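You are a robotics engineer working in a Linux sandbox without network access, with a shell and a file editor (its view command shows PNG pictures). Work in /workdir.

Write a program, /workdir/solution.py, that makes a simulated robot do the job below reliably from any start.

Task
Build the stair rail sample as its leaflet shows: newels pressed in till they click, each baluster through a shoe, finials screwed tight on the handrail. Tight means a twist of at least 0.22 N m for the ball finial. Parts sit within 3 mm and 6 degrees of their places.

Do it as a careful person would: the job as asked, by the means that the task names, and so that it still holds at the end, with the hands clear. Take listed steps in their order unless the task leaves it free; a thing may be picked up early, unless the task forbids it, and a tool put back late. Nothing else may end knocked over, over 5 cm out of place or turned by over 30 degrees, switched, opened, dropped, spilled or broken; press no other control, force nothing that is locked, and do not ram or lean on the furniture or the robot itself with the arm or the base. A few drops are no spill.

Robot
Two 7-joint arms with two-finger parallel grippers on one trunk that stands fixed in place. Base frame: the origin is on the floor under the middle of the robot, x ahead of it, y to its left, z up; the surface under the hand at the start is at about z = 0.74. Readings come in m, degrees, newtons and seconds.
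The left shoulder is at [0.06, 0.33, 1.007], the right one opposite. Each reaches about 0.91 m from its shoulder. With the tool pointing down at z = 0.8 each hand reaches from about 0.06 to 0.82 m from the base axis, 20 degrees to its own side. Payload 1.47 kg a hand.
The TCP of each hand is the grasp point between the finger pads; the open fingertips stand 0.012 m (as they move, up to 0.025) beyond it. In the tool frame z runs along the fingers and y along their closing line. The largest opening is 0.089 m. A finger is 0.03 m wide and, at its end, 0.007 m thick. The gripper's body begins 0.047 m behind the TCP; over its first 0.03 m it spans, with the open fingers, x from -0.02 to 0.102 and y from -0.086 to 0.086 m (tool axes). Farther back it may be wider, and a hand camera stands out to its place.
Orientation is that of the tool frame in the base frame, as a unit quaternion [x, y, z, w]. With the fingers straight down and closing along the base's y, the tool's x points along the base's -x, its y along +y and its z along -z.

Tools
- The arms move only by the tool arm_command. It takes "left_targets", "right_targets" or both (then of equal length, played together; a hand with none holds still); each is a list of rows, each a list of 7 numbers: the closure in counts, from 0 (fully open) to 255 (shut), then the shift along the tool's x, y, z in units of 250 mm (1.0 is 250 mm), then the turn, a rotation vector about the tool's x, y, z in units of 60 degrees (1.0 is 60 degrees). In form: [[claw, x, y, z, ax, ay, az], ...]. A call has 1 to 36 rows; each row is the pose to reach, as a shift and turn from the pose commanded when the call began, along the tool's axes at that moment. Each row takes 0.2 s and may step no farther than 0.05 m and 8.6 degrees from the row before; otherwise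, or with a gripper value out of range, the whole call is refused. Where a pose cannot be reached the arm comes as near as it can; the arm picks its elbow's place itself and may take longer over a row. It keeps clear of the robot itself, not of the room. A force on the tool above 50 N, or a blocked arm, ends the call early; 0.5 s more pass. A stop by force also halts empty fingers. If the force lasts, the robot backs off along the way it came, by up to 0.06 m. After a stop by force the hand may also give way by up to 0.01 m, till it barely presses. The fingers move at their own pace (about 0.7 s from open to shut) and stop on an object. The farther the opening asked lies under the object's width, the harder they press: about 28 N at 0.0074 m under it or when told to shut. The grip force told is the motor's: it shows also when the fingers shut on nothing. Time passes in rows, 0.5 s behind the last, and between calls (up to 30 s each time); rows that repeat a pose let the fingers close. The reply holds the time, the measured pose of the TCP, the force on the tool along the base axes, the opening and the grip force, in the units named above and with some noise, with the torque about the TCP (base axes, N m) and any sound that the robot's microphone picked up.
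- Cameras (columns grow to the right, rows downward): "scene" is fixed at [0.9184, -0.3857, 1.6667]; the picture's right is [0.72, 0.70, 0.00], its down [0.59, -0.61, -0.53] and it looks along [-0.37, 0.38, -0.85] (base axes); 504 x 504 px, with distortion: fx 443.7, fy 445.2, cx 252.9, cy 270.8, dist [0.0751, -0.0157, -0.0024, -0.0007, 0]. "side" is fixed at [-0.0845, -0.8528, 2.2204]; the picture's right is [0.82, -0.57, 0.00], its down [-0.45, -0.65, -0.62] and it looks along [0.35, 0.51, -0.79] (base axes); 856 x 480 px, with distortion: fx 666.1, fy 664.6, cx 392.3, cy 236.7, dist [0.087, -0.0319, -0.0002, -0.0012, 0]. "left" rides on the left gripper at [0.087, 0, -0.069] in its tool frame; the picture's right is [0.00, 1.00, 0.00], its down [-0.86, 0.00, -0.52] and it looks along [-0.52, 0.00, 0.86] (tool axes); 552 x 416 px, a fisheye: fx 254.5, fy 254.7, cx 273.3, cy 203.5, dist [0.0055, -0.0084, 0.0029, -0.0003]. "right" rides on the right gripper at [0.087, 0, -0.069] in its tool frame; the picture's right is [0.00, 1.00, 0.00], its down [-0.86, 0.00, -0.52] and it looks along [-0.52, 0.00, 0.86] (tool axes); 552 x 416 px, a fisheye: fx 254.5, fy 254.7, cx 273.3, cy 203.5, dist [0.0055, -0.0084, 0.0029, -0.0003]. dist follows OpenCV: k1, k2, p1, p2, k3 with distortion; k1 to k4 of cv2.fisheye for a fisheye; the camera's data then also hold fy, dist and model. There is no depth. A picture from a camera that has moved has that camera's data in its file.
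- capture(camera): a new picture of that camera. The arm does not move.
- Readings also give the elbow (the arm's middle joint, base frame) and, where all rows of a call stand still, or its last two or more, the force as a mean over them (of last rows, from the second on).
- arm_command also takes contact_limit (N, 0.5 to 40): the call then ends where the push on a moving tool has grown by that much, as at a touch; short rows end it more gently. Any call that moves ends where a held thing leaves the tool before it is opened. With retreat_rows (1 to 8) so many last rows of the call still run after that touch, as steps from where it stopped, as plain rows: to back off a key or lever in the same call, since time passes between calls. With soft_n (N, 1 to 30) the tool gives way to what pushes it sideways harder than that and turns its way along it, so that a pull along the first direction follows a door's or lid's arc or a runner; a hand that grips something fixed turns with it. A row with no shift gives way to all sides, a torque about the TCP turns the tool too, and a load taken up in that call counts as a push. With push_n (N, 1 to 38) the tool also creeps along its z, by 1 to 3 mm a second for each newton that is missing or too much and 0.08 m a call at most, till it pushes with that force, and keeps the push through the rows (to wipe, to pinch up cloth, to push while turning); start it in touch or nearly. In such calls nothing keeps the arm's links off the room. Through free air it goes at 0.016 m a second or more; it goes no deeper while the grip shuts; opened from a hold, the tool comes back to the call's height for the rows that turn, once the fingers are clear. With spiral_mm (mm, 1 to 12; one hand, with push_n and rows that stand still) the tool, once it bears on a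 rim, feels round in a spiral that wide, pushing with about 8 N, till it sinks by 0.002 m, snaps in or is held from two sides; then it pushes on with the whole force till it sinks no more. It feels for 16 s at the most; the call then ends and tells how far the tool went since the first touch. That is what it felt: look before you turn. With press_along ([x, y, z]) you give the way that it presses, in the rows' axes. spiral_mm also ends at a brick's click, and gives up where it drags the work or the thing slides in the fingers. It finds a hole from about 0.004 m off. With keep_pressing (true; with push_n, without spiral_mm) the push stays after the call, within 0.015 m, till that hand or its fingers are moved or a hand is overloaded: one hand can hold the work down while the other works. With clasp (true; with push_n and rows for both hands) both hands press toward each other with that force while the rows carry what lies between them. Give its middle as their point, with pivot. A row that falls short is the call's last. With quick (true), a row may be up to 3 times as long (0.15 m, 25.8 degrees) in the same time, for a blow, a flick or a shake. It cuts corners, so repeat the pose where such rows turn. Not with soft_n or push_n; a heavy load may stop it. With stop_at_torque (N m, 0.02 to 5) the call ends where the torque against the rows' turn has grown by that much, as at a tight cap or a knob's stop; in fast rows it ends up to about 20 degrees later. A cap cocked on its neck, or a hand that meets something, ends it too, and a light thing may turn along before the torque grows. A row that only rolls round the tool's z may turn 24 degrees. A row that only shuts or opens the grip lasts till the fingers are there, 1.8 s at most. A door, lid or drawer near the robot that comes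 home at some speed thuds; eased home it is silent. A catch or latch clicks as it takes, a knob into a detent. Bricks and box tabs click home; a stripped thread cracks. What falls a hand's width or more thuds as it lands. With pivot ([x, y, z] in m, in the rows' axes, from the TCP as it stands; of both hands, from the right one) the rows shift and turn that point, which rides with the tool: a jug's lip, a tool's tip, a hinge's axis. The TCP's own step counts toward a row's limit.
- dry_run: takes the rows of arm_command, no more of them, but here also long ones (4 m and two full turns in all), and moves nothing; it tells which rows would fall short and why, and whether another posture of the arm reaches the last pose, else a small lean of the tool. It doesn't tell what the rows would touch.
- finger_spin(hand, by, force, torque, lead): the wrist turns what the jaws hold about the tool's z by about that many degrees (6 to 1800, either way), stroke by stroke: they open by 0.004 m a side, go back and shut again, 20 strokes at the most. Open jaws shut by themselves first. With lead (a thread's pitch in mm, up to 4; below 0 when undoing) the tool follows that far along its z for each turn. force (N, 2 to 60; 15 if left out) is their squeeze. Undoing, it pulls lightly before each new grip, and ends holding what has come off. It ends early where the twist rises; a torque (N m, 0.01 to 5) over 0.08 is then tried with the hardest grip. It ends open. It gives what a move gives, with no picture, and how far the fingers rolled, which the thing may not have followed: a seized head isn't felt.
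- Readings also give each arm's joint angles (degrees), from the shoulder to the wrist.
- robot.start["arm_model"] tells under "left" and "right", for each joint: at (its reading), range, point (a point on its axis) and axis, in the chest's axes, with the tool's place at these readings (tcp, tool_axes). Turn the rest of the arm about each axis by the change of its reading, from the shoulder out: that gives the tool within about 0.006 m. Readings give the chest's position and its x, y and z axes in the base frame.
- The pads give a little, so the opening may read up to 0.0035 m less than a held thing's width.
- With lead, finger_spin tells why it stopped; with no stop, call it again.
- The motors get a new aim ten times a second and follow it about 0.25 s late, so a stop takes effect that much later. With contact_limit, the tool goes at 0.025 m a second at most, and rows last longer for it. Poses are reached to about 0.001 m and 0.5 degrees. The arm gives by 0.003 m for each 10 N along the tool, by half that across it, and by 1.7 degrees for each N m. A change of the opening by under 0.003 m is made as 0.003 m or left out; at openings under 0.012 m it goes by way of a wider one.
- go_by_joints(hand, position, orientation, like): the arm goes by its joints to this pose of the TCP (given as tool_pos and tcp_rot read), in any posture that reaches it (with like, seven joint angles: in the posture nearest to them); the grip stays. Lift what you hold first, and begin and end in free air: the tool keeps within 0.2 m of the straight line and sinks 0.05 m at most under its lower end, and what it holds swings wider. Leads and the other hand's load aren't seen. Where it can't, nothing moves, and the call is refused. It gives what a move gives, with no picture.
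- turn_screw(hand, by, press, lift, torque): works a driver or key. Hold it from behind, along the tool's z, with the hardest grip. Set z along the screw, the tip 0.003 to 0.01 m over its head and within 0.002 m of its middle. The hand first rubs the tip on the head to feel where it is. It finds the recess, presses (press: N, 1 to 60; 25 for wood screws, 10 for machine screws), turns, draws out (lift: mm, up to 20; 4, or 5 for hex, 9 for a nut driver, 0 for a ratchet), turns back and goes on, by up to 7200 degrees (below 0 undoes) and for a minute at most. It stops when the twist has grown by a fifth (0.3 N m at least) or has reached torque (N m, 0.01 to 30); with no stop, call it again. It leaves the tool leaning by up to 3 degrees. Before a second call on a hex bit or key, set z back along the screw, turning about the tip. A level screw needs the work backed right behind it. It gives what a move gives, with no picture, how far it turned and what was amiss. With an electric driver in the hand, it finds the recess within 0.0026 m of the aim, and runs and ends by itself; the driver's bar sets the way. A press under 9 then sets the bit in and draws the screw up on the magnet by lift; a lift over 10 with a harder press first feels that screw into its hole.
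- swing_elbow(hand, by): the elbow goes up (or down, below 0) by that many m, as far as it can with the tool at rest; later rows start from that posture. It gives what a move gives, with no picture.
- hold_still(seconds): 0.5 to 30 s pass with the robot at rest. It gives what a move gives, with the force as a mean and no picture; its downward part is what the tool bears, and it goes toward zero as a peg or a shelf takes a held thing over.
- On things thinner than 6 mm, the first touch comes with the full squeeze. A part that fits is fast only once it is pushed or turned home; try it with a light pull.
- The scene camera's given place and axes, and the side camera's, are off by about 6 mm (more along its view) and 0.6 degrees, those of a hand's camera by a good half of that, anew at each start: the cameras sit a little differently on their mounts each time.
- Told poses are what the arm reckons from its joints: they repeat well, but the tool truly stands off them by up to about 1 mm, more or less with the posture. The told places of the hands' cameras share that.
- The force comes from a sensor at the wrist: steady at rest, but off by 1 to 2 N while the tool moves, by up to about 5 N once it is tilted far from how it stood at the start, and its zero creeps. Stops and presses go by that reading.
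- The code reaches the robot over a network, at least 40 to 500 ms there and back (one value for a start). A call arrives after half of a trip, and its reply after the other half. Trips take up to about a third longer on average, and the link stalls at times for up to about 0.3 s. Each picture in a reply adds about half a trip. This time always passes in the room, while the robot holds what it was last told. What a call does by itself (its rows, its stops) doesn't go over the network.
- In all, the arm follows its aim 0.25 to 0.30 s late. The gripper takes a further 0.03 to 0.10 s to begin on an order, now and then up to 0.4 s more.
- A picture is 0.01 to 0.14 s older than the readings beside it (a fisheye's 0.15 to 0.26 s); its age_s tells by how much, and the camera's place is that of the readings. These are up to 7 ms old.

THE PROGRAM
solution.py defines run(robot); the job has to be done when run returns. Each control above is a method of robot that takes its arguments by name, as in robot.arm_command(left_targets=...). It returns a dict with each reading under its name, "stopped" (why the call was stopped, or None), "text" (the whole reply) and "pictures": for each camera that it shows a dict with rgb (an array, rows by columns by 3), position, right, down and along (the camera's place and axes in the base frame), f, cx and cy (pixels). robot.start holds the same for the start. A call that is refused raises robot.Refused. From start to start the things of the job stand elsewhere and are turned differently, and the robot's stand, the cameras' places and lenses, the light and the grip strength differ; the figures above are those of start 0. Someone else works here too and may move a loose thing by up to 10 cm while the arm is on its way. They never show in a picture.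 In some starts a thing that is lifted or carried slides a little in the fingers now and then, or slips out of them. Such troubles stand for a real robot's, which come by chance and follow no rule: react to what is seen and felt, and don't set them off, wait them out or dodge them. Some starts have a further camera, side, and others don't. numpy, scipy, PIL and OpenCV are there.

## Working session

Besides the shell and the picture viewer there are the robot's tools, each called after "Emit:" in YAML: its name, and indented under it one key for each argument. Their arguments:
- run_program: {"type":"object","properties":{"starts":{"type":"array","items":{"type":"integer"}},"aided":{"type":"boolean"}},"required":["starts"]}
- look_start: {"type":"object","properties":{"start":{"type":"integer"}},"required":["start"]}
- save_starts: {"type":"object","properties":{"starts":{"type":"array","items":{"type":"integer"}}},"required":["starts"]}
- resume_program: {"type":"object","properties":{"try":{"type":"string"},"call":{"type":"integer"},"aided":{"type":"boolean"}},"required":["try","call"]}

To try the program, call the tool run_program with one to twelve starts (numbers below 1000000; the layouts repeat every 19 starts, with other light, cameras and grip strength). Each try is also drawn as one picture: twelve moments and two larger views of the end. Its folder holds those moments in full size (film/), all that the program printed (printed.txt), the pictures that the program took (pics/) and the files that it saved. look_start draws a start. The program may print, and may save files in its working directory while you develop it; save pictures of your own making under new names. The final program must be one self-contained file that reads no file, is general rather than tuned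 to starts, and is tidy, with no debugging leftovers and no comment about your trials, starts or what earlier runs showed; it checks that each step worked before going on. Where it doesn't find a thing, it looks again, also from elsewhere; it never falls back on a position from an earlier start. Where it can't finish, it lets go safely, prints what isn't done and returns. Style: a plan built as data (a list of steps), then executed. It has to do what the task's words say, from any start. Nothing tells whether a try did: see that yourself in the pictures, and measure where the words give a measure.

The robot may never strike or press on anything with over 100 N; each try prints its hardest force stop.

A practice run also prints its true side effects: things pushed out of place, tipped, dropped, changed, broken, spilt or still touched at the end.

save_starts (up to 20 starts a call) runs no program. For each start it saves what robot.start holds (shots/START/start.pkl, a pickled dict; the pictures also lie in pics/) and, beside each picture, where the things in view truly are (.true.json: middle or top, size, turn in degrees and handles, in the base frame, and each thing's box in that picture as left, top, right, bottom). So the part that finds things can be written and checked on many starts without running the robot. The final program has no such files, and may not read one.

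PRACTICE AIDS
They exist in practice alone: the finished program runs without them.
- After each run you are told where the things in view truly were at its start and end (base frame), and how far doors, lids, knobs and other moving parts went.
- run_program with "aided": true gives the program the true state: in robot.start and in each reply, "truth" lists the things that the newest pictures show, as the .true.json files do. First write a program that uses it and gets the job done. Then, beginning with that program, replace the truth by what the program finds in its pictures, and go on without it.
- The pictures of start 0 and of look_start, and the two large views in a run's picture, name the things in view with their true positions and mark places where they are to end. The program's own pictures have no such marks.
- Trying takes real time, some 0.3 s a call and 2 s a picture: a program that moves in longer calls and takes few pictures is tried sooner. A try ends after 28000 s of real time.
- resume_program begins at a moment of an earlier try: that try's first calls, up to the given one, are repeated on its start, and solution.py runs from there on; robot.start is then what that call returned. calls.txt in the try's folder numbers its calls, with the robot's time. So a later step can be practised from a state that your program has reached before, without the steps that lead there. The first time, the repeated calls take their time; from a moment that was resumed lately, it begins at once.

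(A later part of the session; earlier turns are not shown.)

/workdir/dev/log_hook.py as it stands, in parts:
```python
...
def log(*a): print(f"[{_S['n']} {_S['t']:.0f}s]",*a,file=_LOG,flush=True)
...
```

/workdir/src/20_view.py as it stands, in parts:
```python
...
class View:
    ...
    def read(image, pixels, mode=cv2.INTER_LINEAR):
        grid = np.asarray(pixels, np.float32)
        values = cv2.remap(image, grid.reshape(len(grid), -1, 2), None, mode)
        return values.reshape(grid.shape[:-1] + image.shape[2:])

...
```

View /workdir/runs/015_start38/film.png

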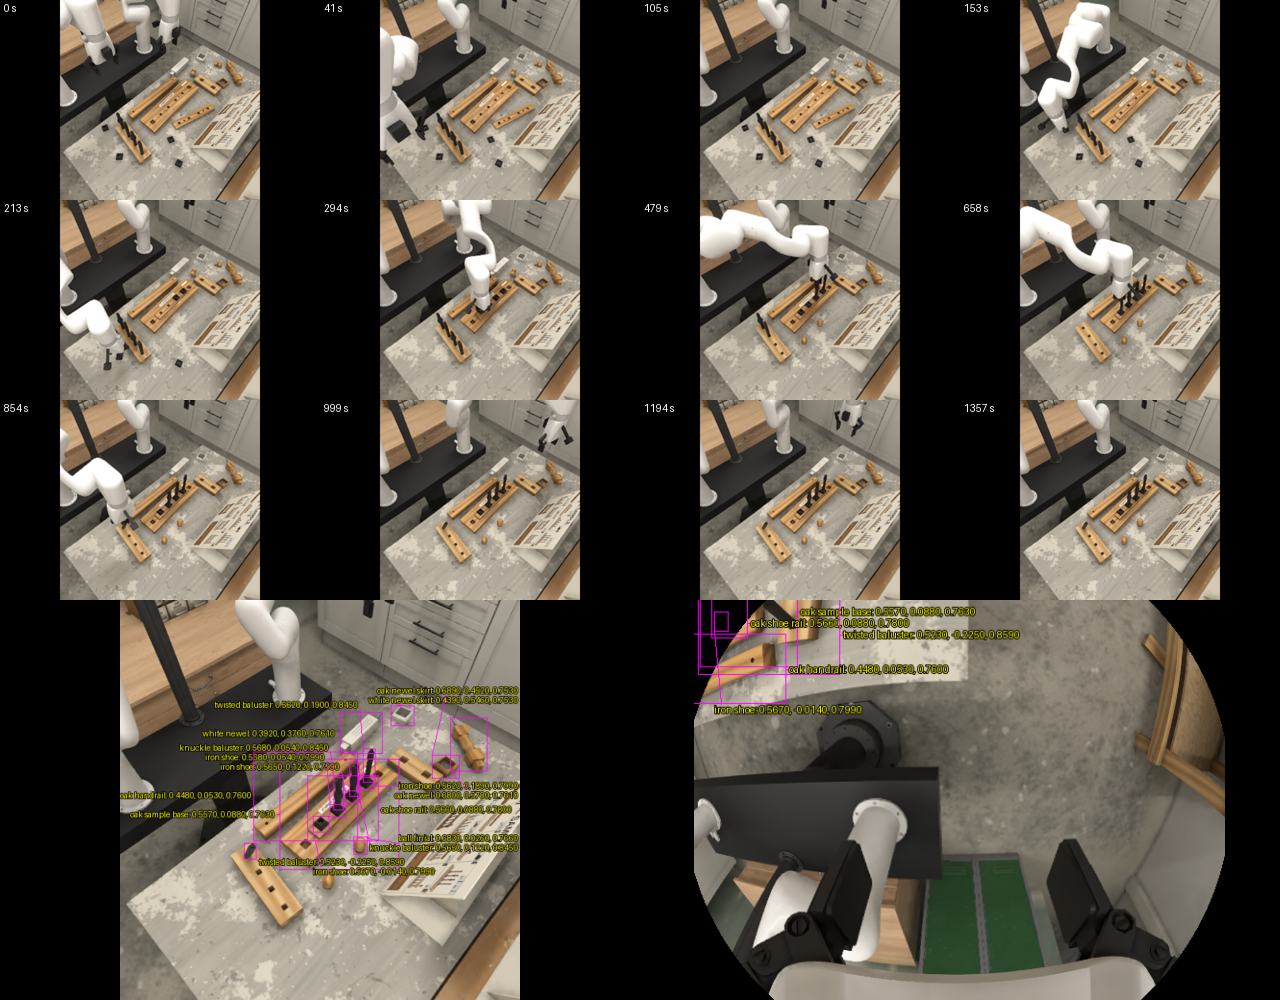

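```bash
cd /workdir; sed -n '360,420p' runs/015_start38/log.txt | cut -c1-210; echo ...; sed -n '462,490p' runs/015_start38/log.txt | cut -c1-210
```

```text
[289 525s] == build_in twisted baluster
[289 525s] #### direct_move twisted baluster 102 twisted baluster right lean 0 0 askew 0 w 13/23 cost 1.3 from [ 546.06 -232.3   746.  ] to [569.39 -15.22 748.  ] 1s
[289 525s] == take right twisted baluster
[290 528s] go_ r dJ7 J[ 18   4  -7 107   0  69  18]  p [ 546.  -232.4 1001.4] F [0.3, 0.0, 0.1] M [0.0, 0.04, 0.01] w 0.0232 
[292 529s] look r
[292 529s]    fit twisted baluster moved [ 0.16 -0.18  0.32] 0.6deg share 0.56/97 vs truth [ 0.21 -1.48 -0.18] yaw 0.5 tilt 0.0/0
[293 530s] arm r 1r c190 d[ 0.15 -0.25 -0.23] a0.6  p [ 545.4 -231.5 1001.4] F [0.3, -0.1, 0.0] M [0.02, 0.06, 0.02] w 0.0232  right joints allow a turn about the tool's z of: [150.0, -190.0]
[294 534s] arm r 18r c190 d[ 0. -0. 70.] a0.0 {'contact_limit': 8} p [ 545.9 -231.4  931. ] F [0.4, -0.1, 0.1] M [0.01, 0.07, 0.02] w 0.0232  right joints allow a turn about the tool's z of: [160.0, -190.0]
[295 535s] arm r 1r c255 d[0. 0. 0.] a0.0  p [ 546.  -231.4  931.4] F [0.4, 0.2, 0.4] M [-0.02, 0.06, 0.02] w 0.0128  right joints allow a turn about the tool's z of: [160.0, -190.0]
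[297 536s] look r
[297 536s]    fit twisted baluster moved [ 0.36 -0.01 -0.  ] 0.6deg share 0.34/123 vs truth [ 1.57 -1.49 -0.18] yaw 1.1 tilt 0.0/0
[298 538s] arm r 6r c255 d[  0.3   -0.11 -54.88] a0.0  p [ 545.6 -231.7  986.3] F [0.2, 0.2, -1.1] M [-0.02, 0.04, 0.02] w 0.0128  right joints allow a turn about the tool's z of: [150.0, -190.0]
[299 540s] go_ r dJ3 J[30 25  3 74 -1 81 30]  p [ 569.2  -13.7 1022.6] F [0.3, 0.2, -1.1] M [-0.01, 0.06, 0.03] w 0.0128 
[301 541s] look r
[302 542s] arm r 3r c255 d[ 0. 34.  0.] a0.0  p [ 570.6  -48.2 1022.7] F [0.3, 0.2, -0.6] M [-0.04, 0.06, 0.03] w 0.0128  right joints allow a turn about the tool's z of: [150.0, -210.0]
[304 543s] look r
[305 545s] arm r 3r c255 d[ -0.28 -34.16   0.01] a0.0  p [ 569.8  -14.4 1023.2] F [0.3, -0.2, -1.2] M [0.02, 0.05, 0.02] w 0.0128  right joints allow a turn about the tool's z of: [150.0, -210.0]
[305 545s]    fit twisted baluster moved [ 1.34 -0.19  0.41] 0.7deg share 0.32/133 vs truth [ 2.57 -1.13 17.5 ] yaw 1.1 tilt 0.6/0
[305 545s]    fit twisted baluster moved [ 2.92 -0.12  2.22] 0.3deg share 0.33/133 vs truth [ 4.14 -1.07 19.31] yaw 1.1 tilt 0.1/0
[305 545s]    fit base moved [-0.32  0.03 -0.  ] 0.1deg share 0.75/373 vs truth [-1.3  -1.68  0.5 ] yaw 0.4 tilt 0.0/0
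[305 545s]    fit shoe rail moved [-0.11 -0.09  0.  ] 0.0deg share 0.54/209 vs truth [-0.05 -1.43 -0.2 ] yaw 0.5 tilt 0.0/0
[305 545s] == lower right
[306 546s] arm r 1r c255 d[0.67 0.48 0.  ] a0.7  p [ 569.9  -14.7 1022.6] F [0.3, 0.1, -1.1] M [-0.03, 0.06, 0.02] w 0.0128  right joints allow a turn about the tool's z of: [150.0, -220.0]
[307 554s] arm r 36r c255 d[-0.04 -0.07 71.66] a0.0 {'contact_limit': 6} p [570.3 -14.3 951.3] F [0.1, 0.1, -1.1] M [-0.02, 0.03, 0.03] w 0.0128  right joints allow a turn about the tool's z of: [150.0, -220.0]
[308 555s] arm r 11r c255 d[-0.01 -0.02 21.9 ] a0.0 {'contact_limit': 6} p [570.4 -14.2 950.5] F [0.6, 0.2, 0.0] M [0.02, 0.0, 0.03] w 0.0128 STOP stopped in row 4 (right hand): the force on the tool changed by
[309 556s] arm r 2r c255 d[-3.17 -0.59 -2.49] a0.0  p [566.6 -14.  952.2] F [1.1, 0.2, -1.5] M [-0.01, -0.06, 0.02] w 0.0128  right joints allow a turn about the tool's z of: [150.0, -220.0]
[310 558s] arm r 12r c255 d[-0.01 -0.02 23.79] a0.0 {'contact_limit': 6} p [567.2 -13.8 950.5] F [0.6, 0.5, -0.2] M [0.05, -0.06, 0.03] w 0.0128 STOP stopped in row 5 (right hand): the force on the tool changed
[311 559s] arm r 2r c255 d[ 4.07  0.6  -2.6 ] a0.0  p [570.7 -14.4 952.3] F [-0.3, -0.1, -1.3] M [-0.03, 0.19, 0.02] w 0.0128  right joints allow a turn about the tool's z of: [150.0, -220.0]
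[312 560s] arm r 12r c255 d[-0.01 -0.02 23.79] a0.0 {'contact_limit': 6} p [571.3 -13.8 950.5] F [0.5, 0.2, -0.4] M [0.03, -0.01, 0.02] w 0.0128 STOP stopped in row 5 (right hand): the force on the tool changed
[313 561s] arm r 2r c255 d[-1.8  0.  -2.6] a0.0  p [569.1 -14.7 952.6] F [1.2, 0.3, -1.4] M [-0.02, -0.02, 0.03] w 0.0128  right joints allow a turn about the tool's z of: [150.0, -220.0]
[314 563s] arm r 12r c255 d[-0.01 -0.02 23.79] a0.0 {'contact_limit': 6} p [569.4 -14.6 950.4] F [0.7, 0.3, -0.3] M [0.03, -0.03, 0.02] w 0.0128 STOP stopped in row 5 (right hand): the force on the tool changed
[315 564s] arm r 2r c255 d[ 0.9 -0.9 -2.5] a0.0  p [569.9 -14.1 952.3] F [0.1, 0.0, -1.2] M [-0.01, 0.02, 0.02] w 0.0128  right joints allow a turn about the tool's z of: [150.0, -220.0]
[316 566s] arm r 12r c255 d[-0.01 -0.02 23.69] a0.0 {'contact_limit': 6} p [570.4 -13.1 950.5] F [0.6, 0.0, -0.3] M [0.0, -0.01, 0.02] w 0.0128 STOP stopped in row 6 (right hand): the force on the tool changed 
[317 567s] arm r 2r c255 d[ 0.    1.8  -2.49] a0.0  p [569.6 -15.  952.6] F [0.2, 0.6, -1.3] M [0.07, 0.03, 0.02] w 0.0128  right joints allow a turn about the tool's z of: [150.0, -220.0]
[318 568s] arm r 12r c255 d[-0.01 -0.02 23.79] a0.0 {'contact_limit': 6} p [570.3 -14.8 950.2] F [0.4, 0.3, 0.1] M [0.01, 0.04, 0.02] w 0.0128 STOP stopped in row 5 (right hand): the force on the tool changed b
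[319 569s] arm r 2r c255 d[ 0.9 -1.8 -2.5] a0.0  p [570.2 -13.3 952.3] F [0.3, -0.4, -1.0] M [-0.08, 0.05, 0.02] w 0.0128  right joints allow a turn about the tool's z of: [150.0, -220.0]
[320 571s] arm r 12r c255 d[-0.01 -0.02 23.49] a0.0 {'contact_limit': 6} p [571.  -12.8 950.5] F [0.5, 0.1, -0.4] M [0.02, -0.01, 0.02] w 0.0128 STOP stopped in row 5 (right hand): the force on the tool changed
[321 572s] arm r 2r c255 d[ 0.    1.8  -2.49] a0.0  p [570.2 -15.  952.7] F [0.5, 0.6, -1.4] M [0.09, 0.05, 0.02] w 0.0128  right joints allow a turn about the tool's z of: [150.0, -220.0]
[322 574s] arm r 12r c255 d[-0.01 -0.02 23.79] a0.0 {'contact_limit': 6} p [571.1 -15.5 950.4] F [0.7, 0.4, -0.2] M [0.06, 0.01, 0.02] w 0.0128 STOP stopped in row 5 (right hand): the force on the tool changed 
[323 575s] arm r 2r c255 d[-1.8 -1.8 -2.5] a0.0  p [569.2 -13.2 952.8] F [0.2, -0.2, -0.9] M [-0.01, 0.04, 0.02] w 0.0128  right joints allow a turn about the tool's z of: [150.0, -220.0]
[324 576s] arm r 12r c255 d[-0.01 -0.02 23.69] a0.0 {'contact_limit': 6} p [569.1 -13.5 950.5] F [0.7, 0.4, -0.2] M [0.02, -0.02, 0.02] w 0.0128 STOP stopped in row 5 (right hand): the force on the tool changed
[325 577s] arm r 2r c255 d[ 0.    1.8  -2.49] a0.0  p [569.1 -14.9 952.6] F [0.5, 0.4, -1.2] M [0.08, 0.05, 0.02] w 0.0128  right joints allow a turn about the tool's z of: [150.0, -220.0]
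[326 579s] arm r 12r c255 d[-0.01 -0.02 23.79] a0.0 {'contact_limit': 6} p [569.2 -15.  950.3] F [0.8, 0.1, -0.1] M [0.05, 0.04, 0.02] w 0.0128 STOP stopped in row 5 (right hand): the force on the tool changed 
[327 580s] arm r 2r c255 d[ 2.7 -0.9 -2.6] a0.0  p [571.5 -13.8 952.5] F [-0.3, 0.2, -1.3] M [-0.06, 0.15, 0.03] w 0.0128  right joints allow a turn about the tool's z of: [150.0, -220.0]
[328 582s] arm r 12r c255 d[-0.01 -0.02 23.59] a0.0 {'contact_limit': 6} p [571.8 -14.  950.3] F [0.3, 0.1, -0.1] M [0.06, -0.01, 0.01] w 0.0128 STOP stopped in row 5 (right hand): the force on the tool changed
[329 583s] arm r 2r c255 d[-3.6  0.  -2.6] a0.0  p [568.  -14.4 952.4] F [1.1, -0.2, -1.2] M [0.02, -0.07, 0.02] w 0.0128  right joints allow a turn about the tool's z of: [150.0, -220.0]
[330 584s] arm r 12r c255 d[-0.01 -0.02 23.59] a0.0 {'contact_limit': 6} p [568.2 -14.  950.4] F [1.0, 0.1, -0.3] M [0.05, 0.0, 0.03] w 0.0128 STOP stopped in row 5 (right hand): the force on the tool changed b
[331 586s] arm r 2r c255 d[ 3.6 -0.9 -2.5] a0.0  p [571.4 -13.8 952.6] F [-0.1, 0.0, -1.6] M [-0.02, 0.14, 0.02] w 0.0128  right joints allow a turn about the tool's z of: [150.0, -220.0]
[332 587s] arm r 12r c255 d[-0.01 -0.02 23.69] a0.0 {'contact_limit': 6} p [571.9 -13.3 950.4] F [0.6, 0.0, -0.3] M [0.06, 0.01, 0.02] w 0.0128 STOP stopped in row 5 (right hand): the force on the tool changed 
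[333 588s] arm r 2r c255 d[ 0.    1.8  -2.59] a0.0  p [571.6 -14.8 952.8] F [0.2, 0.5, -1.0] M [0.14, 0.07, 0.02] w 0.0128  right joints allow a turn about the tool's z of: [150.0, -220.0]
[334 590s] arm r 12r c255 d[-0.01 -0.02 23.69] a0.0 {'contact_limit': 6} p [572.2 -14.7 950.4] F [0.5, 0.2, 0.1] M [0.03, 0.0, 0.02] w 0.0128 STOP stopped in row 5 (right hand): the force on the tool changed by
[335 591s] arm r 2r c255 d[-3.6  -1.8  -2.59] a0.0  p [568.4 -13.1 953.7] F [1.1, 0.0, -0.9] M [-0.02, -0.04, 0.03] w 0.0128  right joints allow a turn about the tool's z of: [150.0, -220.0]
[336 593s] arm r 12r c255 d[-0.01 -0.02 23.69] a0.0 {'contact_limit': 6} p [568.2 -13.3 950.4] F [0.9, 0.3, -0.2] M [0.04, -0.03, 0.02] w 0.0128 STOP stopped in row 5 (right hand): the force on the tool changed
[337 594s] arm r 2r c255 d[ 0.    1.8  -2.59] a0.0  p [568.2 -14.8 953.1] F [0.4, 0.3, -0.9] M [0.13, 0.08, 0.03] w 0.0128  right joints allow a turn about the tool's z of: [150.0, -220.0]
[338 595s] arm r 12r c255 d[-0.01 -0.02 23.69] a0.0 {'contact_limit': 6} p [568.2 -15.1 950.3] F [0.5, 0.1, 0.4] M [0.06, 0.0, 0.02] w 0.0128 STOP stopped in row 5 (right hand): the force on the tool changed by
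[339 596s] arm r 2r c255 d[ 4.5  -0.9  -2.49] a0.0  p [571.9 -14.3 952.3] F [-0.3, 0.0, -1.3] M [-0.01, 0.13, 0.02] w 0.0128  right joints allow a turn about the tool's z of: [150.0, -220.0]
[340 598s] arm r 12r c255 d[-0.01 -0.02 23.59] a0.0 {'contact_limit': 6} p [572.4 -14.  950.4] F [0.4, 0.1, 0.6] M [-0.01, 0.08, 0.02] w 0.0128 STOP stopped in row 5 (right hand): the force on the tool changed 
[341 599s] arm r 2r c255 d[-5.4  0.  -2.5] a0.0  p [567.  -14.6 952.9] F [1.2, 0.1, -0.9] M [0.02, -0.06, 0.03] w 0.0128  right joints allow a turn about the tool's z of: [150.0, -220.0]
[342 601s] arm r 12r c255 d[-0.01 -0.02 23.69] a0.0 {'contact_limit': 6} p [567.2 -14.3 950.3] F [1.0, 0.2, 0.0] M [0.04, -0.02, 0.03] w 0.0128 STOP stopped in row 5 (right hand): the force on the tool changed 
[343 602s] arm r 2r c255 d[ 2.7  -1.8  -2.49] a0.0  p [569.2 -12.6 952.2] F [0.1, -0.2, -1.2] M [-0.04, 0.07, 0.02] w 0.0128  right joints allow a turn about the tool's z of: [150.0, -220.0]
[344 604s] arm r 12r c255 d[-0.01 -0.02 23.59] a0.0 {'contact_limit': 6} p [570.1 -11.8 950.5] F [0.5, -0.2, 0.1] M [0.03, 0.02, 0.02] w 0.0128 STOP stopped in row 5 (right hand): the force on the tool changed 
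...
[386 659s] arm r 12r c255 d[-0.01 -0.02 23.99] a0.0 {'contact_limit': 6} p [577.2 -13.6 951.8] F [0.0, 0.3, 0.1] M [-0.01, 0.07, 0.1] w 0.0128 STOP stopped in row 5 (right hand): the force on the tool changed b
[387 660s] arm r 2r c255 d[-15.3    0.    -2.51] a0.0  p [562.  -14.4 954.5] F [1.0, 0.6, -0.8] M [0.09, 0.03, 0.04] w 0.0128  right joints allow a turn about the tool's z of: [150.0, -220.0]
[388 662s] arm r 13r c255 d[-0.01 -0.03 25.09] a0.0 {'contact_limit': 6} p [562.8 -14.2 951.9] F [1.2, 0.6, -0.4] M [-0.03, 0.01, 0.1] w 0.0128 STOP stopped in row 5 (right hand): the force on the tool changed 
[389 663s] arm r 2r c255 d[16.2   0.   -2.48] a0.0  p [578.  -14.2 954.6] F [-0.4, 0.0, -0.6] M [-0.06, 0.19, 0.03] w 0.0128  right joints allow a turn about the tool's z of: [150.0, -220.0]
[390 664s] arm r 13r c255 d[-0.01 -0.03 25.19] a0.0 {'contact_limit': 6} p [578.4 -13.4 953.8] F [-0.2, 0.3, 0.1] M [-0.03, 0.01, 0.11] w 0.0128 STOP stopped in row 4 (right hand): the force on the tool changed
[390 664s] TROUBLE in build_in the twisted baluster does not go in
[390 664s] == clear_hands
[391 666s] arm r 7r c255 d[ -8.07   0.07 -68.97] a0.0  p [ 569.4  -14.4 1022.7] F [0.5, 0.1, -1.4] M [-0.02, 0.08, 0.02] w 0.0128  right joints allow a turn about the tool's z of: [150.0, -220.0]
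[391 666s] == put_down right
[392 668s] go_ r dJ5 J[ 17   4  -5 109   0  67  18]  p [ 546.6 -230.8  986.7] F [0.3, 0.0, -1.2] M [0.0, 0.05, 0.03] w 0.0128 
[394 670s] look r
[395 671s] arm r 3r c255 d[ 0. 34.  0.] a0.0  p [ 542.1 -264.2  986.2] F [0.5, 0.1, -1.0] M [-0.02, 0.09, 0.03] w 0.0128  right joints allow a turn about the tool's z of: [160.0, -190.0]
[397 672s] look r
[398 674s] arm r 3r c255 d[ -0.29 -33.81  -0.  ] a0.0  p [ 545.9 -231.5  985.5] F [0.1, 0.2, -1.1] M [-0.03, 0.02, 0.02] w 0.0128  right joints allow a turn about the tool's z of: [150.0, -190.0]
[398 674s]    fit twisted baluster moved [ 0.05  0.27 -0.56] 0.5deg share 0.38/130 vs truth [ 3.38 -1.4  17.04] yaw 0.6 tilt 0.5/2
[398 674s]    fit twisted baluster moved [1.96 0.   2.06] 1.5deg share 0.39/125 vs truth [ 5.29 -1.67 19.66] yaw 0.7 tilt 1.4/2
[398 674s] == lower right
[399 675s] arm r 1r c255 d[-0.1   0.37  0.  ] a0.4  p [ 545.1 -232.   985.7] F [0.3, 0.1, -1.0] M [-0.01, 0.05, 0.02] w 0.0128  right joints allow a turn about the tool's z of: [150.0, -190.0]
[400 677s] arm r 30r c255 d[-0.03 -0.06 58.39] a0.0 {'contact_limit': 6} p [ 545.9 -232.5  980.5] F [0.8, 0.2, 0.0] M [0.0, 0.02, 0.02] w 0.0128 STOP stopped in row 6 (right hand): the force on the tool changed
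[401 678s] arm r 2r c255 d[ 0.9   0.   -2.49] a0.0  p [ 545.7 -232.1  983.4] F [0.5, 0.0, -0.9] M [0.0, 0.08, 0.02] w 0.0128  right joints allow a turn about the tool's z of: [150.0, -190.0]
[402 679s] arm r 28r c255 d[-0.03 -0.06 55.48] a0.0 {'contact_limit': 6} p [ 547.3 -231.6  980.6] F [0.6, 0.2, -0.1] M [-0.04, 0.02, 0.02] w 0.0128 STOP stopped in row 5 (right hand): the force on the tool chan
[403 680s] arm r 2r c255 d[-1.8  0.  -2.5] a0.0  p [ 544.5 -232.3  982.8] F [0.2, 0.0, -0.8] M [0.0, 0.04, 0.02] w 0.0128  right joints allow a turn about the tool's z of: [150.0, -190.0]
[404 682s] arm r 28r c255 d[-0.03 -0.06 55.58] a0.0 {'contact_limit': 6} p [ 545.4 -232.7  980.6] F [0.6, 0.2, 0.0] M [0.01, 0.05, 0.03] w 0.0128 STOP stopped in row 5 (right hand): the force on the tool change
[405 683s] arm r 2r c255 d[ 0.9 -0.9 -2.6] a0.0  p [ 545.4 -231.1  983.4] F [0.6, 0.0, -1.0] M [0.0, 0.09, 0.02] w 0.0128  right joints allow a turn about the tool's z of: [150.0, -190.0]
[406 685s] arm r 28r c255 d[-0.03 -0.06 55.58] a0.0 {'contact_limit': 6} p [ 546.4 -230.7  980.6] F [0.7, -0.2, 0.0] M [0.01, 0.03, 0.02] w 0.0128 STOP stopped in row 5 (right hand): the force on the tool chang
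[407 686s] arm r 2r c255 d[ 0.   1.8 -2.6] a0.0  p [ 545.4 -233.   982.9] F [0.4, 0.0, -0.8] M [0.0, 0.07, 0.02] w 0.0128  right joints allow a turn about the tool's z of: [150.0, -190.0]
[408 688s] arm r 28r c255 d[-0.03 -0.06 55.58] a0.0 {'contact_limit': 6} p [ 546.5 -232.8  980.3] F [0.8, 0.1, -0.1] M [-0.02, 0.03, 0.02] w 0.0128 STOP stopped in row 5 (right hand): the force on the tool chan
[409 688s] arm r 2r c255 d[ 0.9 -1.8 -2.5] a0.0  p [ 546.6 -231.2  983.1] F [0.5, 0.1, -1.0] M [-0.02, 0.08, 0.02] w 0.0128  right joints allow a turn about the tool's z of: [150.0, -190.0]
[410 690s] arm r 28r c255 d[-0.03 -0.06 55.28] a0.0 {'contact_limit': 6} p [ 546.8 -231.3  980.3] F [1.0, 0.0, 0.1] M [-0.05, 0.01, 0.02] w 0.0128 STOP stopped in row 5 (right hand): the force on the tool chang
```

```bash
cd /workdir; cat > dev/slides.py <<'E'
import re,glob,sys
import numpy as np
# in-hand slides: error of the believed pose just before measure_grip (first fit), compared with the error at the pinch
num=lambda s:np.array([float(x) for x in s.split()])
tot=0
for f in sorted(glob.glob('/workdir/runs/01[0-9]_start*/log.txt')):
    L=open(f).read().splitlines();state=None
    for i,l in enumerate(L):
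        if '== lower' in l:
            fits=[];j=i-1
            while j>0 and '== take' not in L[j]:
                m=re.search(r'fit (.*?) moved \[(.*?)\] (\S+)deg share (\S+) vs truth \[(.*?)\] yaw (\S+) tilt (\S+)',L[j])
                if m: fits.append((j,m))
                j-=1
            if '== take' not in L[j]: continue
            name=L[j].split('== take')[1].split(None,1)[1]
            own=[m for _,m in fits[::-1] if m[1]==name]
            if len(own)<3: continue
            a,b,c=own[-3:];tot+=1
            e=num(b[5])-num(b[2])-num(a[5])
            if 4<np.linalg.norm(e)<60 or abs(float(b[7].split('/')[0])-float(b[7].split('/')[1]))>3: print(f.split('/')[3],i,name,'err',e.round(1),'close',b[4],b[7],'far',num(c[5]).round(1),c[4],c[7],'yaw',b[6])
print(tot)
E
python3 dev/slides.py
```

```text
011_start1 82 shoe err [ 1.  -0.6  6.4] close 0.05/105 0.3/4 far [-3.3 -1.6 -0.2] 0.38/118 3.3/4 yaw -0.1
011_start1 171 finial err [ 73.9 -50.9  33.1] close 0.50/96 0.6/88 far [-87.2  13.7  33.3] 0.50/99 1.1/88 yaw -25.4
011_start10 378 oak newel err [-2.2  1.2  0.8] close 0.27/330 1.0/5 far [0.8 1.  0.6] 0.29/320 4.4/5 yaw -0.2
011_start13 195 finial err [ 18.4 108.4  34.2] close 0.26/149 0.1/88 far [ 169.9 -340.4   34.7] 0.26/143 1.6/88 yaw 26.8
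011_start14 109 shoe err [ 0.6 -0.5  4.6] close 0.51/112 0.4/0 far [-0.1 -1.3  0.1] 0.53/109 1.0/0 yaw 0.2
011_start15 194 finial err [-13.4 343.3  33.4] close 0.37/100 0.8/88 far [216.6  79.   31.8] 0.36/104 2.3/88 yaw 26.3
011_start2 227 finial err [ -6.  -25.9  33.6] close 0.34/148 0.7/88 far [93.6 98.9 34.7] 0.34/148 1.1/88 yaw -26.6
011_start5 176 finial err [ 291.9 -389.9   32.5] close 0.41/106 0.9/88 far [ 222.6 -555.5   34.6] 0.41/106 1.5/88 yaw -11.9
011_start6 182 finial err [-0.5  0.9 26. ] close 0.44/104 87.7/88 far [ 293.1 -262.7   27.1] 0.43/103 87.2/88 yaw 9.1
011_start6 240 finial err [  2.1 -45.9  35.5] close 0.56/104 0.9/88 far [ 296.4 -303.3   35.3] 0.56/104 0.9/88 yaw -0.5
011_start7 167 finial err [ 257.1 -149.8   33. ] close 0.42/103 0.8/88 far [  36.6 -190.1   33.1] 0.42/105 2.0/88 yaw 31.4
013_start19 56 shoe rail err [-22.   2.   0.] close 0.50/214 0.2/0 far [-1.8 67.  -0.4] 0.50/214 0.2/0 yaw -0.2
013_start19 148 shoe rail err [22.3 -2.6 -0.6] close 0.56/214 0.7/1 far [20.6 64.3 -0.6] 0.56/216 0.7/1 yaw 0.3
013_start19 210 shoe rail err [-22.4   2.6  -0.3] close 0.50/216 0.1/0 far [-2.  67.2 -0.5] 0.50/216 0.1/0 yaw 0.1
013_start19 302 shoe rail err [23.  -2.6 -1. ] close 0.58/217 0.5/0 far [20.9 64.7 -1.2] 0.58/217 0.5/0 yaw -0.2
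013_start19 362 shoe rail err [-21.6   2.9   0.3] close 0.48/218 0.2/0 far [-2.  67.3 -0.2] 0.49/218 0.2/0 yaw -0.1
013_start19 455 shoe rail err [21.2 -2.3 -1. ] close 0.56/216 0.2/0 far [19.2 65.  -0.8] 0.56/216 0.2/0 yaw -0.5
013_start19 516 shoe rail err [-21.7   2.8  -0.4] close 0.52/217 0.1/0 far [-1.7 67.2 -0.8] 0.52/217 0.1/0 yaw 0.1
013_start19 608 shoe rail err [21.7 -2.3 -0. ] close 0.56/216 0.3/0 far [20.  64.8 -0.3] 0.56/215 0.3/0 yaw 0.3
013_start19 669 shoe rail err [-21.3   2.6  -0.5] close 0.51/218 0.1/0 far [-1.6 67.3 -0.8] 0.51/218 0.1/0 yaw 0.1
013_start19 761 shoe rail err [20.9 -2.4 -0.1] close 0.57/218 0.4/0 far [19.4 64.9 -0.4] 0.56/217 0.4/0 yaw -0.3
013_start19 820 shoe rail err [-21.8   3.5   0.6] close 0.50/218 0.3/0 far [-1.8 67.6  0.2] 0.50/218 0.2/0 yaw -0.1
013_start19 912 shoe rail err [21.9 -3.1 -1.4] close 0.55/217 0.5/0 far [20.2 64.4 -0.8] 0.54/217 0.6/0 yaw -0.5
013_start22 248 finial err [  59.  -389.7   33.4] close 0.53/73 0.1/88 far [ 238.1 -331.4   34.7] 0.52/83 1.9/88 yaw 7.0
013_start22 510 oak newel err [-4.9 -0.2 -0. ] close 0.11/224 0.5/4 far [-3.4 -0.6  0.5] 0.14/229 1.7/4 yaw -0.7
013_start23 206 finial err [ 328.9 -116.6   32.5] close 0.37/147 0.5/88 far [  15.5 -332.8   33.8] 0.37/147 1.3/88 yaw -10.7
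013_start24 205 finial err [ 218.9 -647.3   33. ] close 0.40/145 0.3/88 far [ 151.3 -814.1   34.4] 0.39/145 1.3/88 yaw -43.8
013_start24 515 oak skirt err [ 0.  -0.4  3.1] close 0.51/118 0.5/8 far [ 0.4 -0.1  0. ] 0.59/114 9.4/8 yaw 0.0
013_start27 146 shoe err [1.  0.  3.7] close 0.14/119 0.5/6 far [ 6.7 -2.7  6.5] 0.16/129 2.6/6 yaw 0.1
013_start27 231 finial err [-175.3  269.2   33.4] close 0.44/107 1.3/88 far [-253.5  134.7   34.5] 0.44/110 1.7/88 yaw -2.9
013_start31 250 finial err [ 12.2 -17.2  33.5] close 0.49/85 0.9/88 far [ 74.7 403.   33.6] 0.51/82 2.9/88 yaw 21.2
013_start35 203 finial err [399.6 -78.3  33.2] close 0.41/104 0.4/88 far [419.2  65.9  32.2] 0.43/106 1.5/88 yaw -2.7
013_start36 218 finial err [ 272.7 -215.3   34.2] close 0.54/73 0.1/88 far [ 290.2 -123.6   35.5] 0.53/76 0.7/88 yaw 26.3
013_start37 260 finial err [ -77.6 -846.2   33.9] close 0.55/84 0.2/88 far [-149.2 -730.6   34.9] 0.58/81 2.8/88 yaw -20.9
015_start38 380 twisted baluster err [-0.3  0.6 17.3] close 0.32/133 0.6/0 far [ 4.1 -1.1 19.3] 0.33/133 0.1/0 yaw 1.1
015_start39 255 finial err [ 37.5 -33.1  32.7] close 0.47/95 0.6/88 far [-125.8   32.    33.6] 0.46/99 1.3/88 yaw -27.2
015_start39 404 knuckle baluster err [0.5 1.3 5.9] close 0.24/150 0.2/0 far [ 3.  -0.2  5.9] 0.26/156 1.7/0 yaw -0.1
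015_start41 144 shoe err [0.3 0.2 4.4] close 0.36/116 0.2/0 far [-1.2  0.1  0.7] 0.46/119 1.1/0 yaw 0.4
015_start41 202 finial err [ 33.3 -17.7  32.5] close 0.58/73 0.4/88 far [212.9  41.5  34.2] 0.58/76 1.3/88 yaw 22.1
015_start41 508 white skirt err [-0.6 -0.2  2.2] close 0.74/145 1.4/5 far [ 1.1 -1.7  2.6] 0.75/145 1.7/5 yaw -0.1
015_start42 203 finial err [ 328.9 -117.1   33.7] close 0.37/146 0.1/88 far [  15.  -334.2   34.3] 0.37/147 0.3/88 yaw -10.3
015_start43 206 finial err [ 217.2 -646.    34.1] close 0.48/142 0.3/88 far [ 151.4 -813.7   34.8] 0.46/145 1.5/88 yaw -43.9
015_start44 205 finial err [ -35.5 -182.2   33.5] close 0.53/104 0.4/88 far [ 258.7 -446.6   34.6] 0.62/87 5.3/88 yaw -19.5
015_start44 434 oak newel err [-4.7  2.1  0.9] close 0.21/333 1.3/6 far [0.9 1.2 1.2] 0.35/324 5.6/6 yaw 0.3
015_start45 200 finial err [ 220.2 -197.1   33.6] close 0.59/91 0.6/88 far [  -0.7 -238.1   36. ] 0.66/82 6.2/88 yaw 4.5
015_start46 229 finial err [-23.8 325.9  33.1] close 0.37/108 0.2/88 far [-101.5  190.9   33. ] 0.39/108 1.5/88 yaw 12.2
015_start47 455 oak newel err [-0.7 -0.1  5. ] close 0.34/226 0.3/0 far [-0.9 -2.9  1.2] 0.54/228 0.2/0 yaw -0.5
015_start48 230 finial err [22.9 38.5 34.2] close 0.42/105 0.4/88 far [ 243.4 -266.2   34.5] 0.42/105 0.4/88 yaw 24.5
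609
```

```bash
cd /workdir; sed -n '490,640p' runs/015_start38/log.txt | grep -v " 2r c255" | cut -c1-150 | awk '{print $1,$2,$5,$6,$(NF>30?14:13),$15,$16,$17,$18,$19,$20,$21,$22}' | head -90 | column -c 200; sed -n '655,684p' runs/015_start38/log.txt | cut -c1-180; cat dev/stats.py | head -50
```

```text
[584 934s] look r
[585 937s] go_ r dJ1 J[28 24 -1 73  1 82 36]  p [ 588.5  -61.1 1040.1] F [0.6, -0.2, -0.2] M [0.03, 0.11, 0.02] w 0.0887 
[587 938s] look r
[588 941s] go_ r dJ1 J[-12  19  -1  80   0  81   2]  p [ 619.2 -453.7 1040.7] F [0.6, -0.1, 0.3] M [0.01, 0.12, 0.02] w 0.0887 
[590 942s] look r
[591 945s] go_ r dJ2 J[ 2 20 -2 78  1 81 91]  p [ 637.2 -321.5 1040.8] F [0.6, 0.1, 0.1] M [-0.02, 0.11, 0.02] w 0.0887 
[593 946s] look r
[594 948s] go_ r dJ0 J[24 16  0 85  0 79 97]  p [ 567.3 -102.  1040.4] F [0.6, -0.3, -0.1] M [0.05, 0.11, 0.02] w 0.0887 
[596 949s] look r
[597 951s] go_ r dJ0 J[-19 -13   0 118   0  74  86]  p [ 450.6 -465.9 1039.6] F [0.6, -0.3, 0.0] M [0.03, 0.11, 0.02] w 0.0887 
[599 952s] look r
[599 952s]    fit leaflet moved [-0.32  2.28  0.  ] 0.7deg share 0.60/777 
[599 952s]    fit handrail moved [-0.03  0.31  0.  ] 0.0deg share 0.67/852 vs truth [ 0.96 -0.21  0.  ] yaw -0.1 tilt 0.0/0
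[599 952s]    fit newel stand moved [0.1  0.09 0.  ] 0.0deg share 0.76/1064 
[599 952s]    fit oak newel moved [-0.23 -0.24  0.  ] 0.1deg share 0.50/661 vs truth [0.56 1.86 0.  ] yaw 0.3 tilt 90.0/90
[599 952s]    fit rack moved [1.08 0.63 0.  ] 0.2deg share 0.74/946 
[599 952s]    fit white newel moved [ 0.16 -0.    0.  ] 0.1deg share 0.50/2173 vs truth [0.81 1.21 0.  ] yaw -0.2 tilt 90.0/90
[599 952s]    fit oak skirt moved [0.03 0.08 0.  ] 0.1deg share 0.57/789 vs truth [ 1.42  1.43 -0.  ] yaw -0.5 tilt 0.0/0
[599 952s]    fit white skirt moved [-0.03  0.03  0.  ] 0.2deg share 0.55/591 vs truth [1.28 1.21 0.  ] yaw -0.3 tilt 0.0/0
[599 952s]    fit finial moved [ 1.72 -1.53  0.  ] 0.0deg share 0.59/256 vs truth [ 1.5  -0.02 -0.09] yaw 0.3 tilt 0.0/0
[599 952s]    fit finial moved [ 1.46 -2.8   0.  ] 0.0deg share 0.62/260 vs truth [  11.34 -141.88   -0.09] yaw 31.1 tilt 0.0/0
[599 952s]    fit twisted baluster moved [2.38 2.24 0.  ] 0.4deg share 0.09/487 vs truth [ 25.96  -5.25 -16.18] yaw 1.6 tilt 0.0/24
[599 952s] == build_in twisted baluster
[599 952s] #### direct_move twisted baluster 102 NONE 0s
[599 952s] #### detour twisted baluster 102 NONE 0s
[599 952s] #### direct_move twisted baluster 102 NONE 0s
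[599 952s] #### detour twisted baluster 102 NONE 0s
[599 952s] TROUBLE in build_in there is no way to bring a twisted baluster
[599 952s] == clear_hands
[599 952s] == search_for
# stats.py run : per part, figures from the logs
import sys,glob,re,collections,numpy as np
np.set_printoptions(suppress=True,linewidth=220,precision=2)
D=collections.defaultdict(lambda:collections.defaultdict(list))
for run in sys.argv[2:]:
  for f in sorted(glob.glob(f'/workdir/runs/{int(run):03d}_start*/log.txt')):
    s=f.split('start')[1].split('/')[0];ctx=None;k=0;part=None
    for l in open(f):
        m=re.match(r'\[(\d+) (\d+)s\] (.*)',l)
        if not m: continue
        n,t,r=m.groups()
        if r.startswith('=='):
            w=r.split();ctx=w[1];k=0
            if ctx=='take': part=' '.join(w[3:])
            if ctx=='lower': D['lower'][part].append([s,int(n),0])
            continue
        if ctx=='lower' and 'contact_limit' in r: D['lower'][part][-1][2]+=1
        if ctx=='take' and re.match(r'arm . 1r c255 d\[ ?-?0\. +-?0\. +-?0\.\]',r): D['width'][part].append((s,n,float(re.search(r' w ([\d.]+)',r)[1])*1000))
        m=re.match(r'\s*fit (.*?) moved \[(.*?)\] ([\d.]+)deg share ([\d.]+)/(\d+)(?: vs truth \[(.*?)\] yaw (\S+) tilt (\S+)/(\S+))?',r)
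        if m:
            name=m[1];k+=1
            D[f'{ctx}{k if ctx!="search_for" else ""}'][name].append((s,n,float(m[4]),int(m[5]),np.array(m[2].split(),float),float(m[3]),None if m[6] is None else np.array(m[6].split(),float),m[7],m[8],m[9]))
what=sys.argv[1]
for name,L in D[what].items():
    if what=='width': print(name,sorted(round(x[2],1) for x in L));continue
    if what=='lower': print(name,len(L),[(s,n,c) for s,n,c in L if c>2]);continue
    sh=np.array([x[2] for x in L]);o=np.argsort(sh)
    print(f'{name:17s} n{len(L)} share',np.percentile(sh,[0,10,50,100]),'edges',np.percentile([x[3] for x in L],[0,50]),'moved',np.percentile([np.linalg.norm(x[4]) for x in L],[50,90,100]),'deg',np.percentile([x[5] for x in L],[50,100]),'low',[f'{L[i][0]}:{L[i][1]}={sh[i]}' for i in o[:4]])bash: column: command not found
```

```bash
cd /workdir; cat > dev/catches.py <<'E'
import re,glob,sys
import numpy as np
for f in sorted(glob.glob('/workdir/runs/01[1-9]_start*/log.txt')):
    if '013_start19' in f or '014_' in f: continue
    L=open(f).read().splitlines();part=None;Z=None
    for i,l in enumerate(L):
        if '== take' in l: part=l.split('== take')[1].split(None,1)[1]
        if '== lower' in l:
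            Z=[];j=i+1
            while j<len(L) and ('arm ' in L[j] and ' c255 ' in L[j]):
                m=re.search(r'contact_limit.*? p \[(.*?)\]',L[j])
                if m and ('STOP' in L[j] or ' 36r ' not in L[j]): Z.append([float(x) for x in m[1].split()])
                j+=1
            if len(Z)>1:
                Z=np.array(Z);print(f.split('/')[3],i,part,len(Z),'dz',(Z[:,2]-Z[-1,2]).round().astype(int)[:14],'dxy',(Z[-1,:2]-Z[0,:2]).round(1))
E
python3 dev/catches.py
```

```text
011_start10 378 oak newel 13 dz [21 20 21 21 20 21 20 20 20 20 20 20  0] dxy [-2.7  0.7]
011_start10 563 finial 3 dz [4 5 0] dxy [-1.2 -0.2]
011_start13 607 finial 2 dz [3 0] dxy [ 1.  -0.1]
011_start14 71 shoe rail 5 dz [12 12 12 13  0] dxy [-0.6 -0.2]
011_start15 588 finial 2 dz [6 0] dxy [2.7 0.4]
011_start2 20 shoe rail 2 dz [12  0] dxy [0.  1.1]
011_start2 407 white newel 2 dz [17  0] dxy [-0.2  0.2]
011_start2 618 finial 3 dz [3 4 0] dxy [-0.9 -0.4]
011_start5 21 shoe rail 2 dz [12  0] dxy [-0.1 -0.2]
011_start6 20 shoe rail 2 dz [8 0] dxy [0.2 0.7]
011_start6 625 finial 3 dz [4 5 0] dxy [-0.8 -0.1]
013_start22 510 oak newel 3 dz [16 17  0] dxy [-0.6  0. ]
013_start22 666 finial 3 dz [4 6 0] dxy [-1.2 -0.3]
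013_start24 515 oak skirt 12 dz [127 127 126 126 125 125 132 122 123 118 116   0] dxy [-3.5  0.8]
013_start26 54 shoe rail 2 dz [10  0] dxy [-0.5  0.9]
013_start26 514 oak skirt 2 dz [139   0] dxy [ 0.2 -0.9]
013_start26 594 finial 3 dz [4 5 0] dxy [-0.7 -0.5]
013_start27 55 shoe rail 2 dz [8 0] dxy [-0.2  1.1]
013_start27 414 white newel 2 dz [17  0] dxy [0.  0.6]
013_start27 505 white skirt 5 dz [-1 -1  0  0  0] dxy [ 0.3 -0.7]
013_start30 396 white newel 3 dz [18 17  0] dxy [-0.7  0.2]
013_start31 471 white newel 2 dz [18  0] dxy [-1.1  0.7]
013_start31 597 white skirt 2 dz [136   0] dxy [-0.3  0.4]
013_start31 703 finial 3 dz [3 4 0] dxy [-0.8  0. ]
013_start33 59 shoe rail 2 dz [12  0] dxy [-0.3 -0.4]
013_start33 407 white newel 2 dz [18  0] dxy [-1.4  0. ]
013_start33 552 oak newel 3 dz [18 18  0] dxy [-0.6 -0.1]
013_start33 679 handrail 2 dz [49  0] dxy [0.2 0.5]
013_start33 710 finial 8 dz [5 6 4 5 6 6 6 0] dxy [-1.2 -1.3]
013_start36 55 shoe rail 6 dz [13 13 12 12 12  0] dxy [-0.9  0.8]
013_start36 449 oak newel 2 dz [17  0] dxy [-1.   0.2]
013_start37 649 finial 3 dz [4 5 0] dxy [-0.9  0. ]
015_start38 380 twisted baluster 42 dz [-3 -3 -3 -3 -3 -4 -3 -3 -3 -4 -4 -3 -3 -3] dxy [8.  0.8]
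015_start38 477 twisted baluster 73 dz [26 26 26 26 25 25 25 25 25 25 25 24 24 24] dxy [9.7 4.2]
015_start39 109 shoe rail 2 dz [12  0] dxy [-0.2 -0.1]
015_start39 697 finial 3 dz [3 4 0] dxy [-0.8 -0.1]
015_start40 55 shoe rail 2 dz [8 0] dxy [0.1 0.6]
015_start40 482 white skirt 2 dz [138   0] dxy [-0.4  0.1]
015_start43 55 shoe rail 2 dz [8 0] dxy [0.  0.1]
015_start44 55 shoe rail 2 dz [12  0] dxy [-0.1  0.6]
015_start44 584 finial 2 dz [4 0] dxy [ 1.  -0.6]
015_start45 56 shoe rail 2 dz [12  0] dxy [-0.2  0.2]
015_start45 592 finial 3 dz [3 5 0] dxy [-0.9 -0.1]
015_start46 589 oak skirt 2 dz [136   0] dxy [-0.6  1. ]
015_start46 670 finial 3 dz [4 5 0] dxy [-0.7 -0.2]
015_start47 401 white newel 5 dz [18 18 19 19  0] dxy [0.7 0. ]
015_start47 609 oak skirt 2 dz [139   0] dxy [ 0.  -0.3]
015_start48 467 oak newel 2 dz [20  0] dxy [-5.4  0.7]
015_start48 543 oak skirt 12 dz [ 0 -2  0  0 -2  0 -2  1  1  0  2  0] dxy [-0.8 -0.9]
015_start48 644 finial 3 dz [4 5 0] dxy [-1.4  0.1]
015_start49 698 finial 3 dz [4 6 0] dxy [-0.8 -0.6]
```

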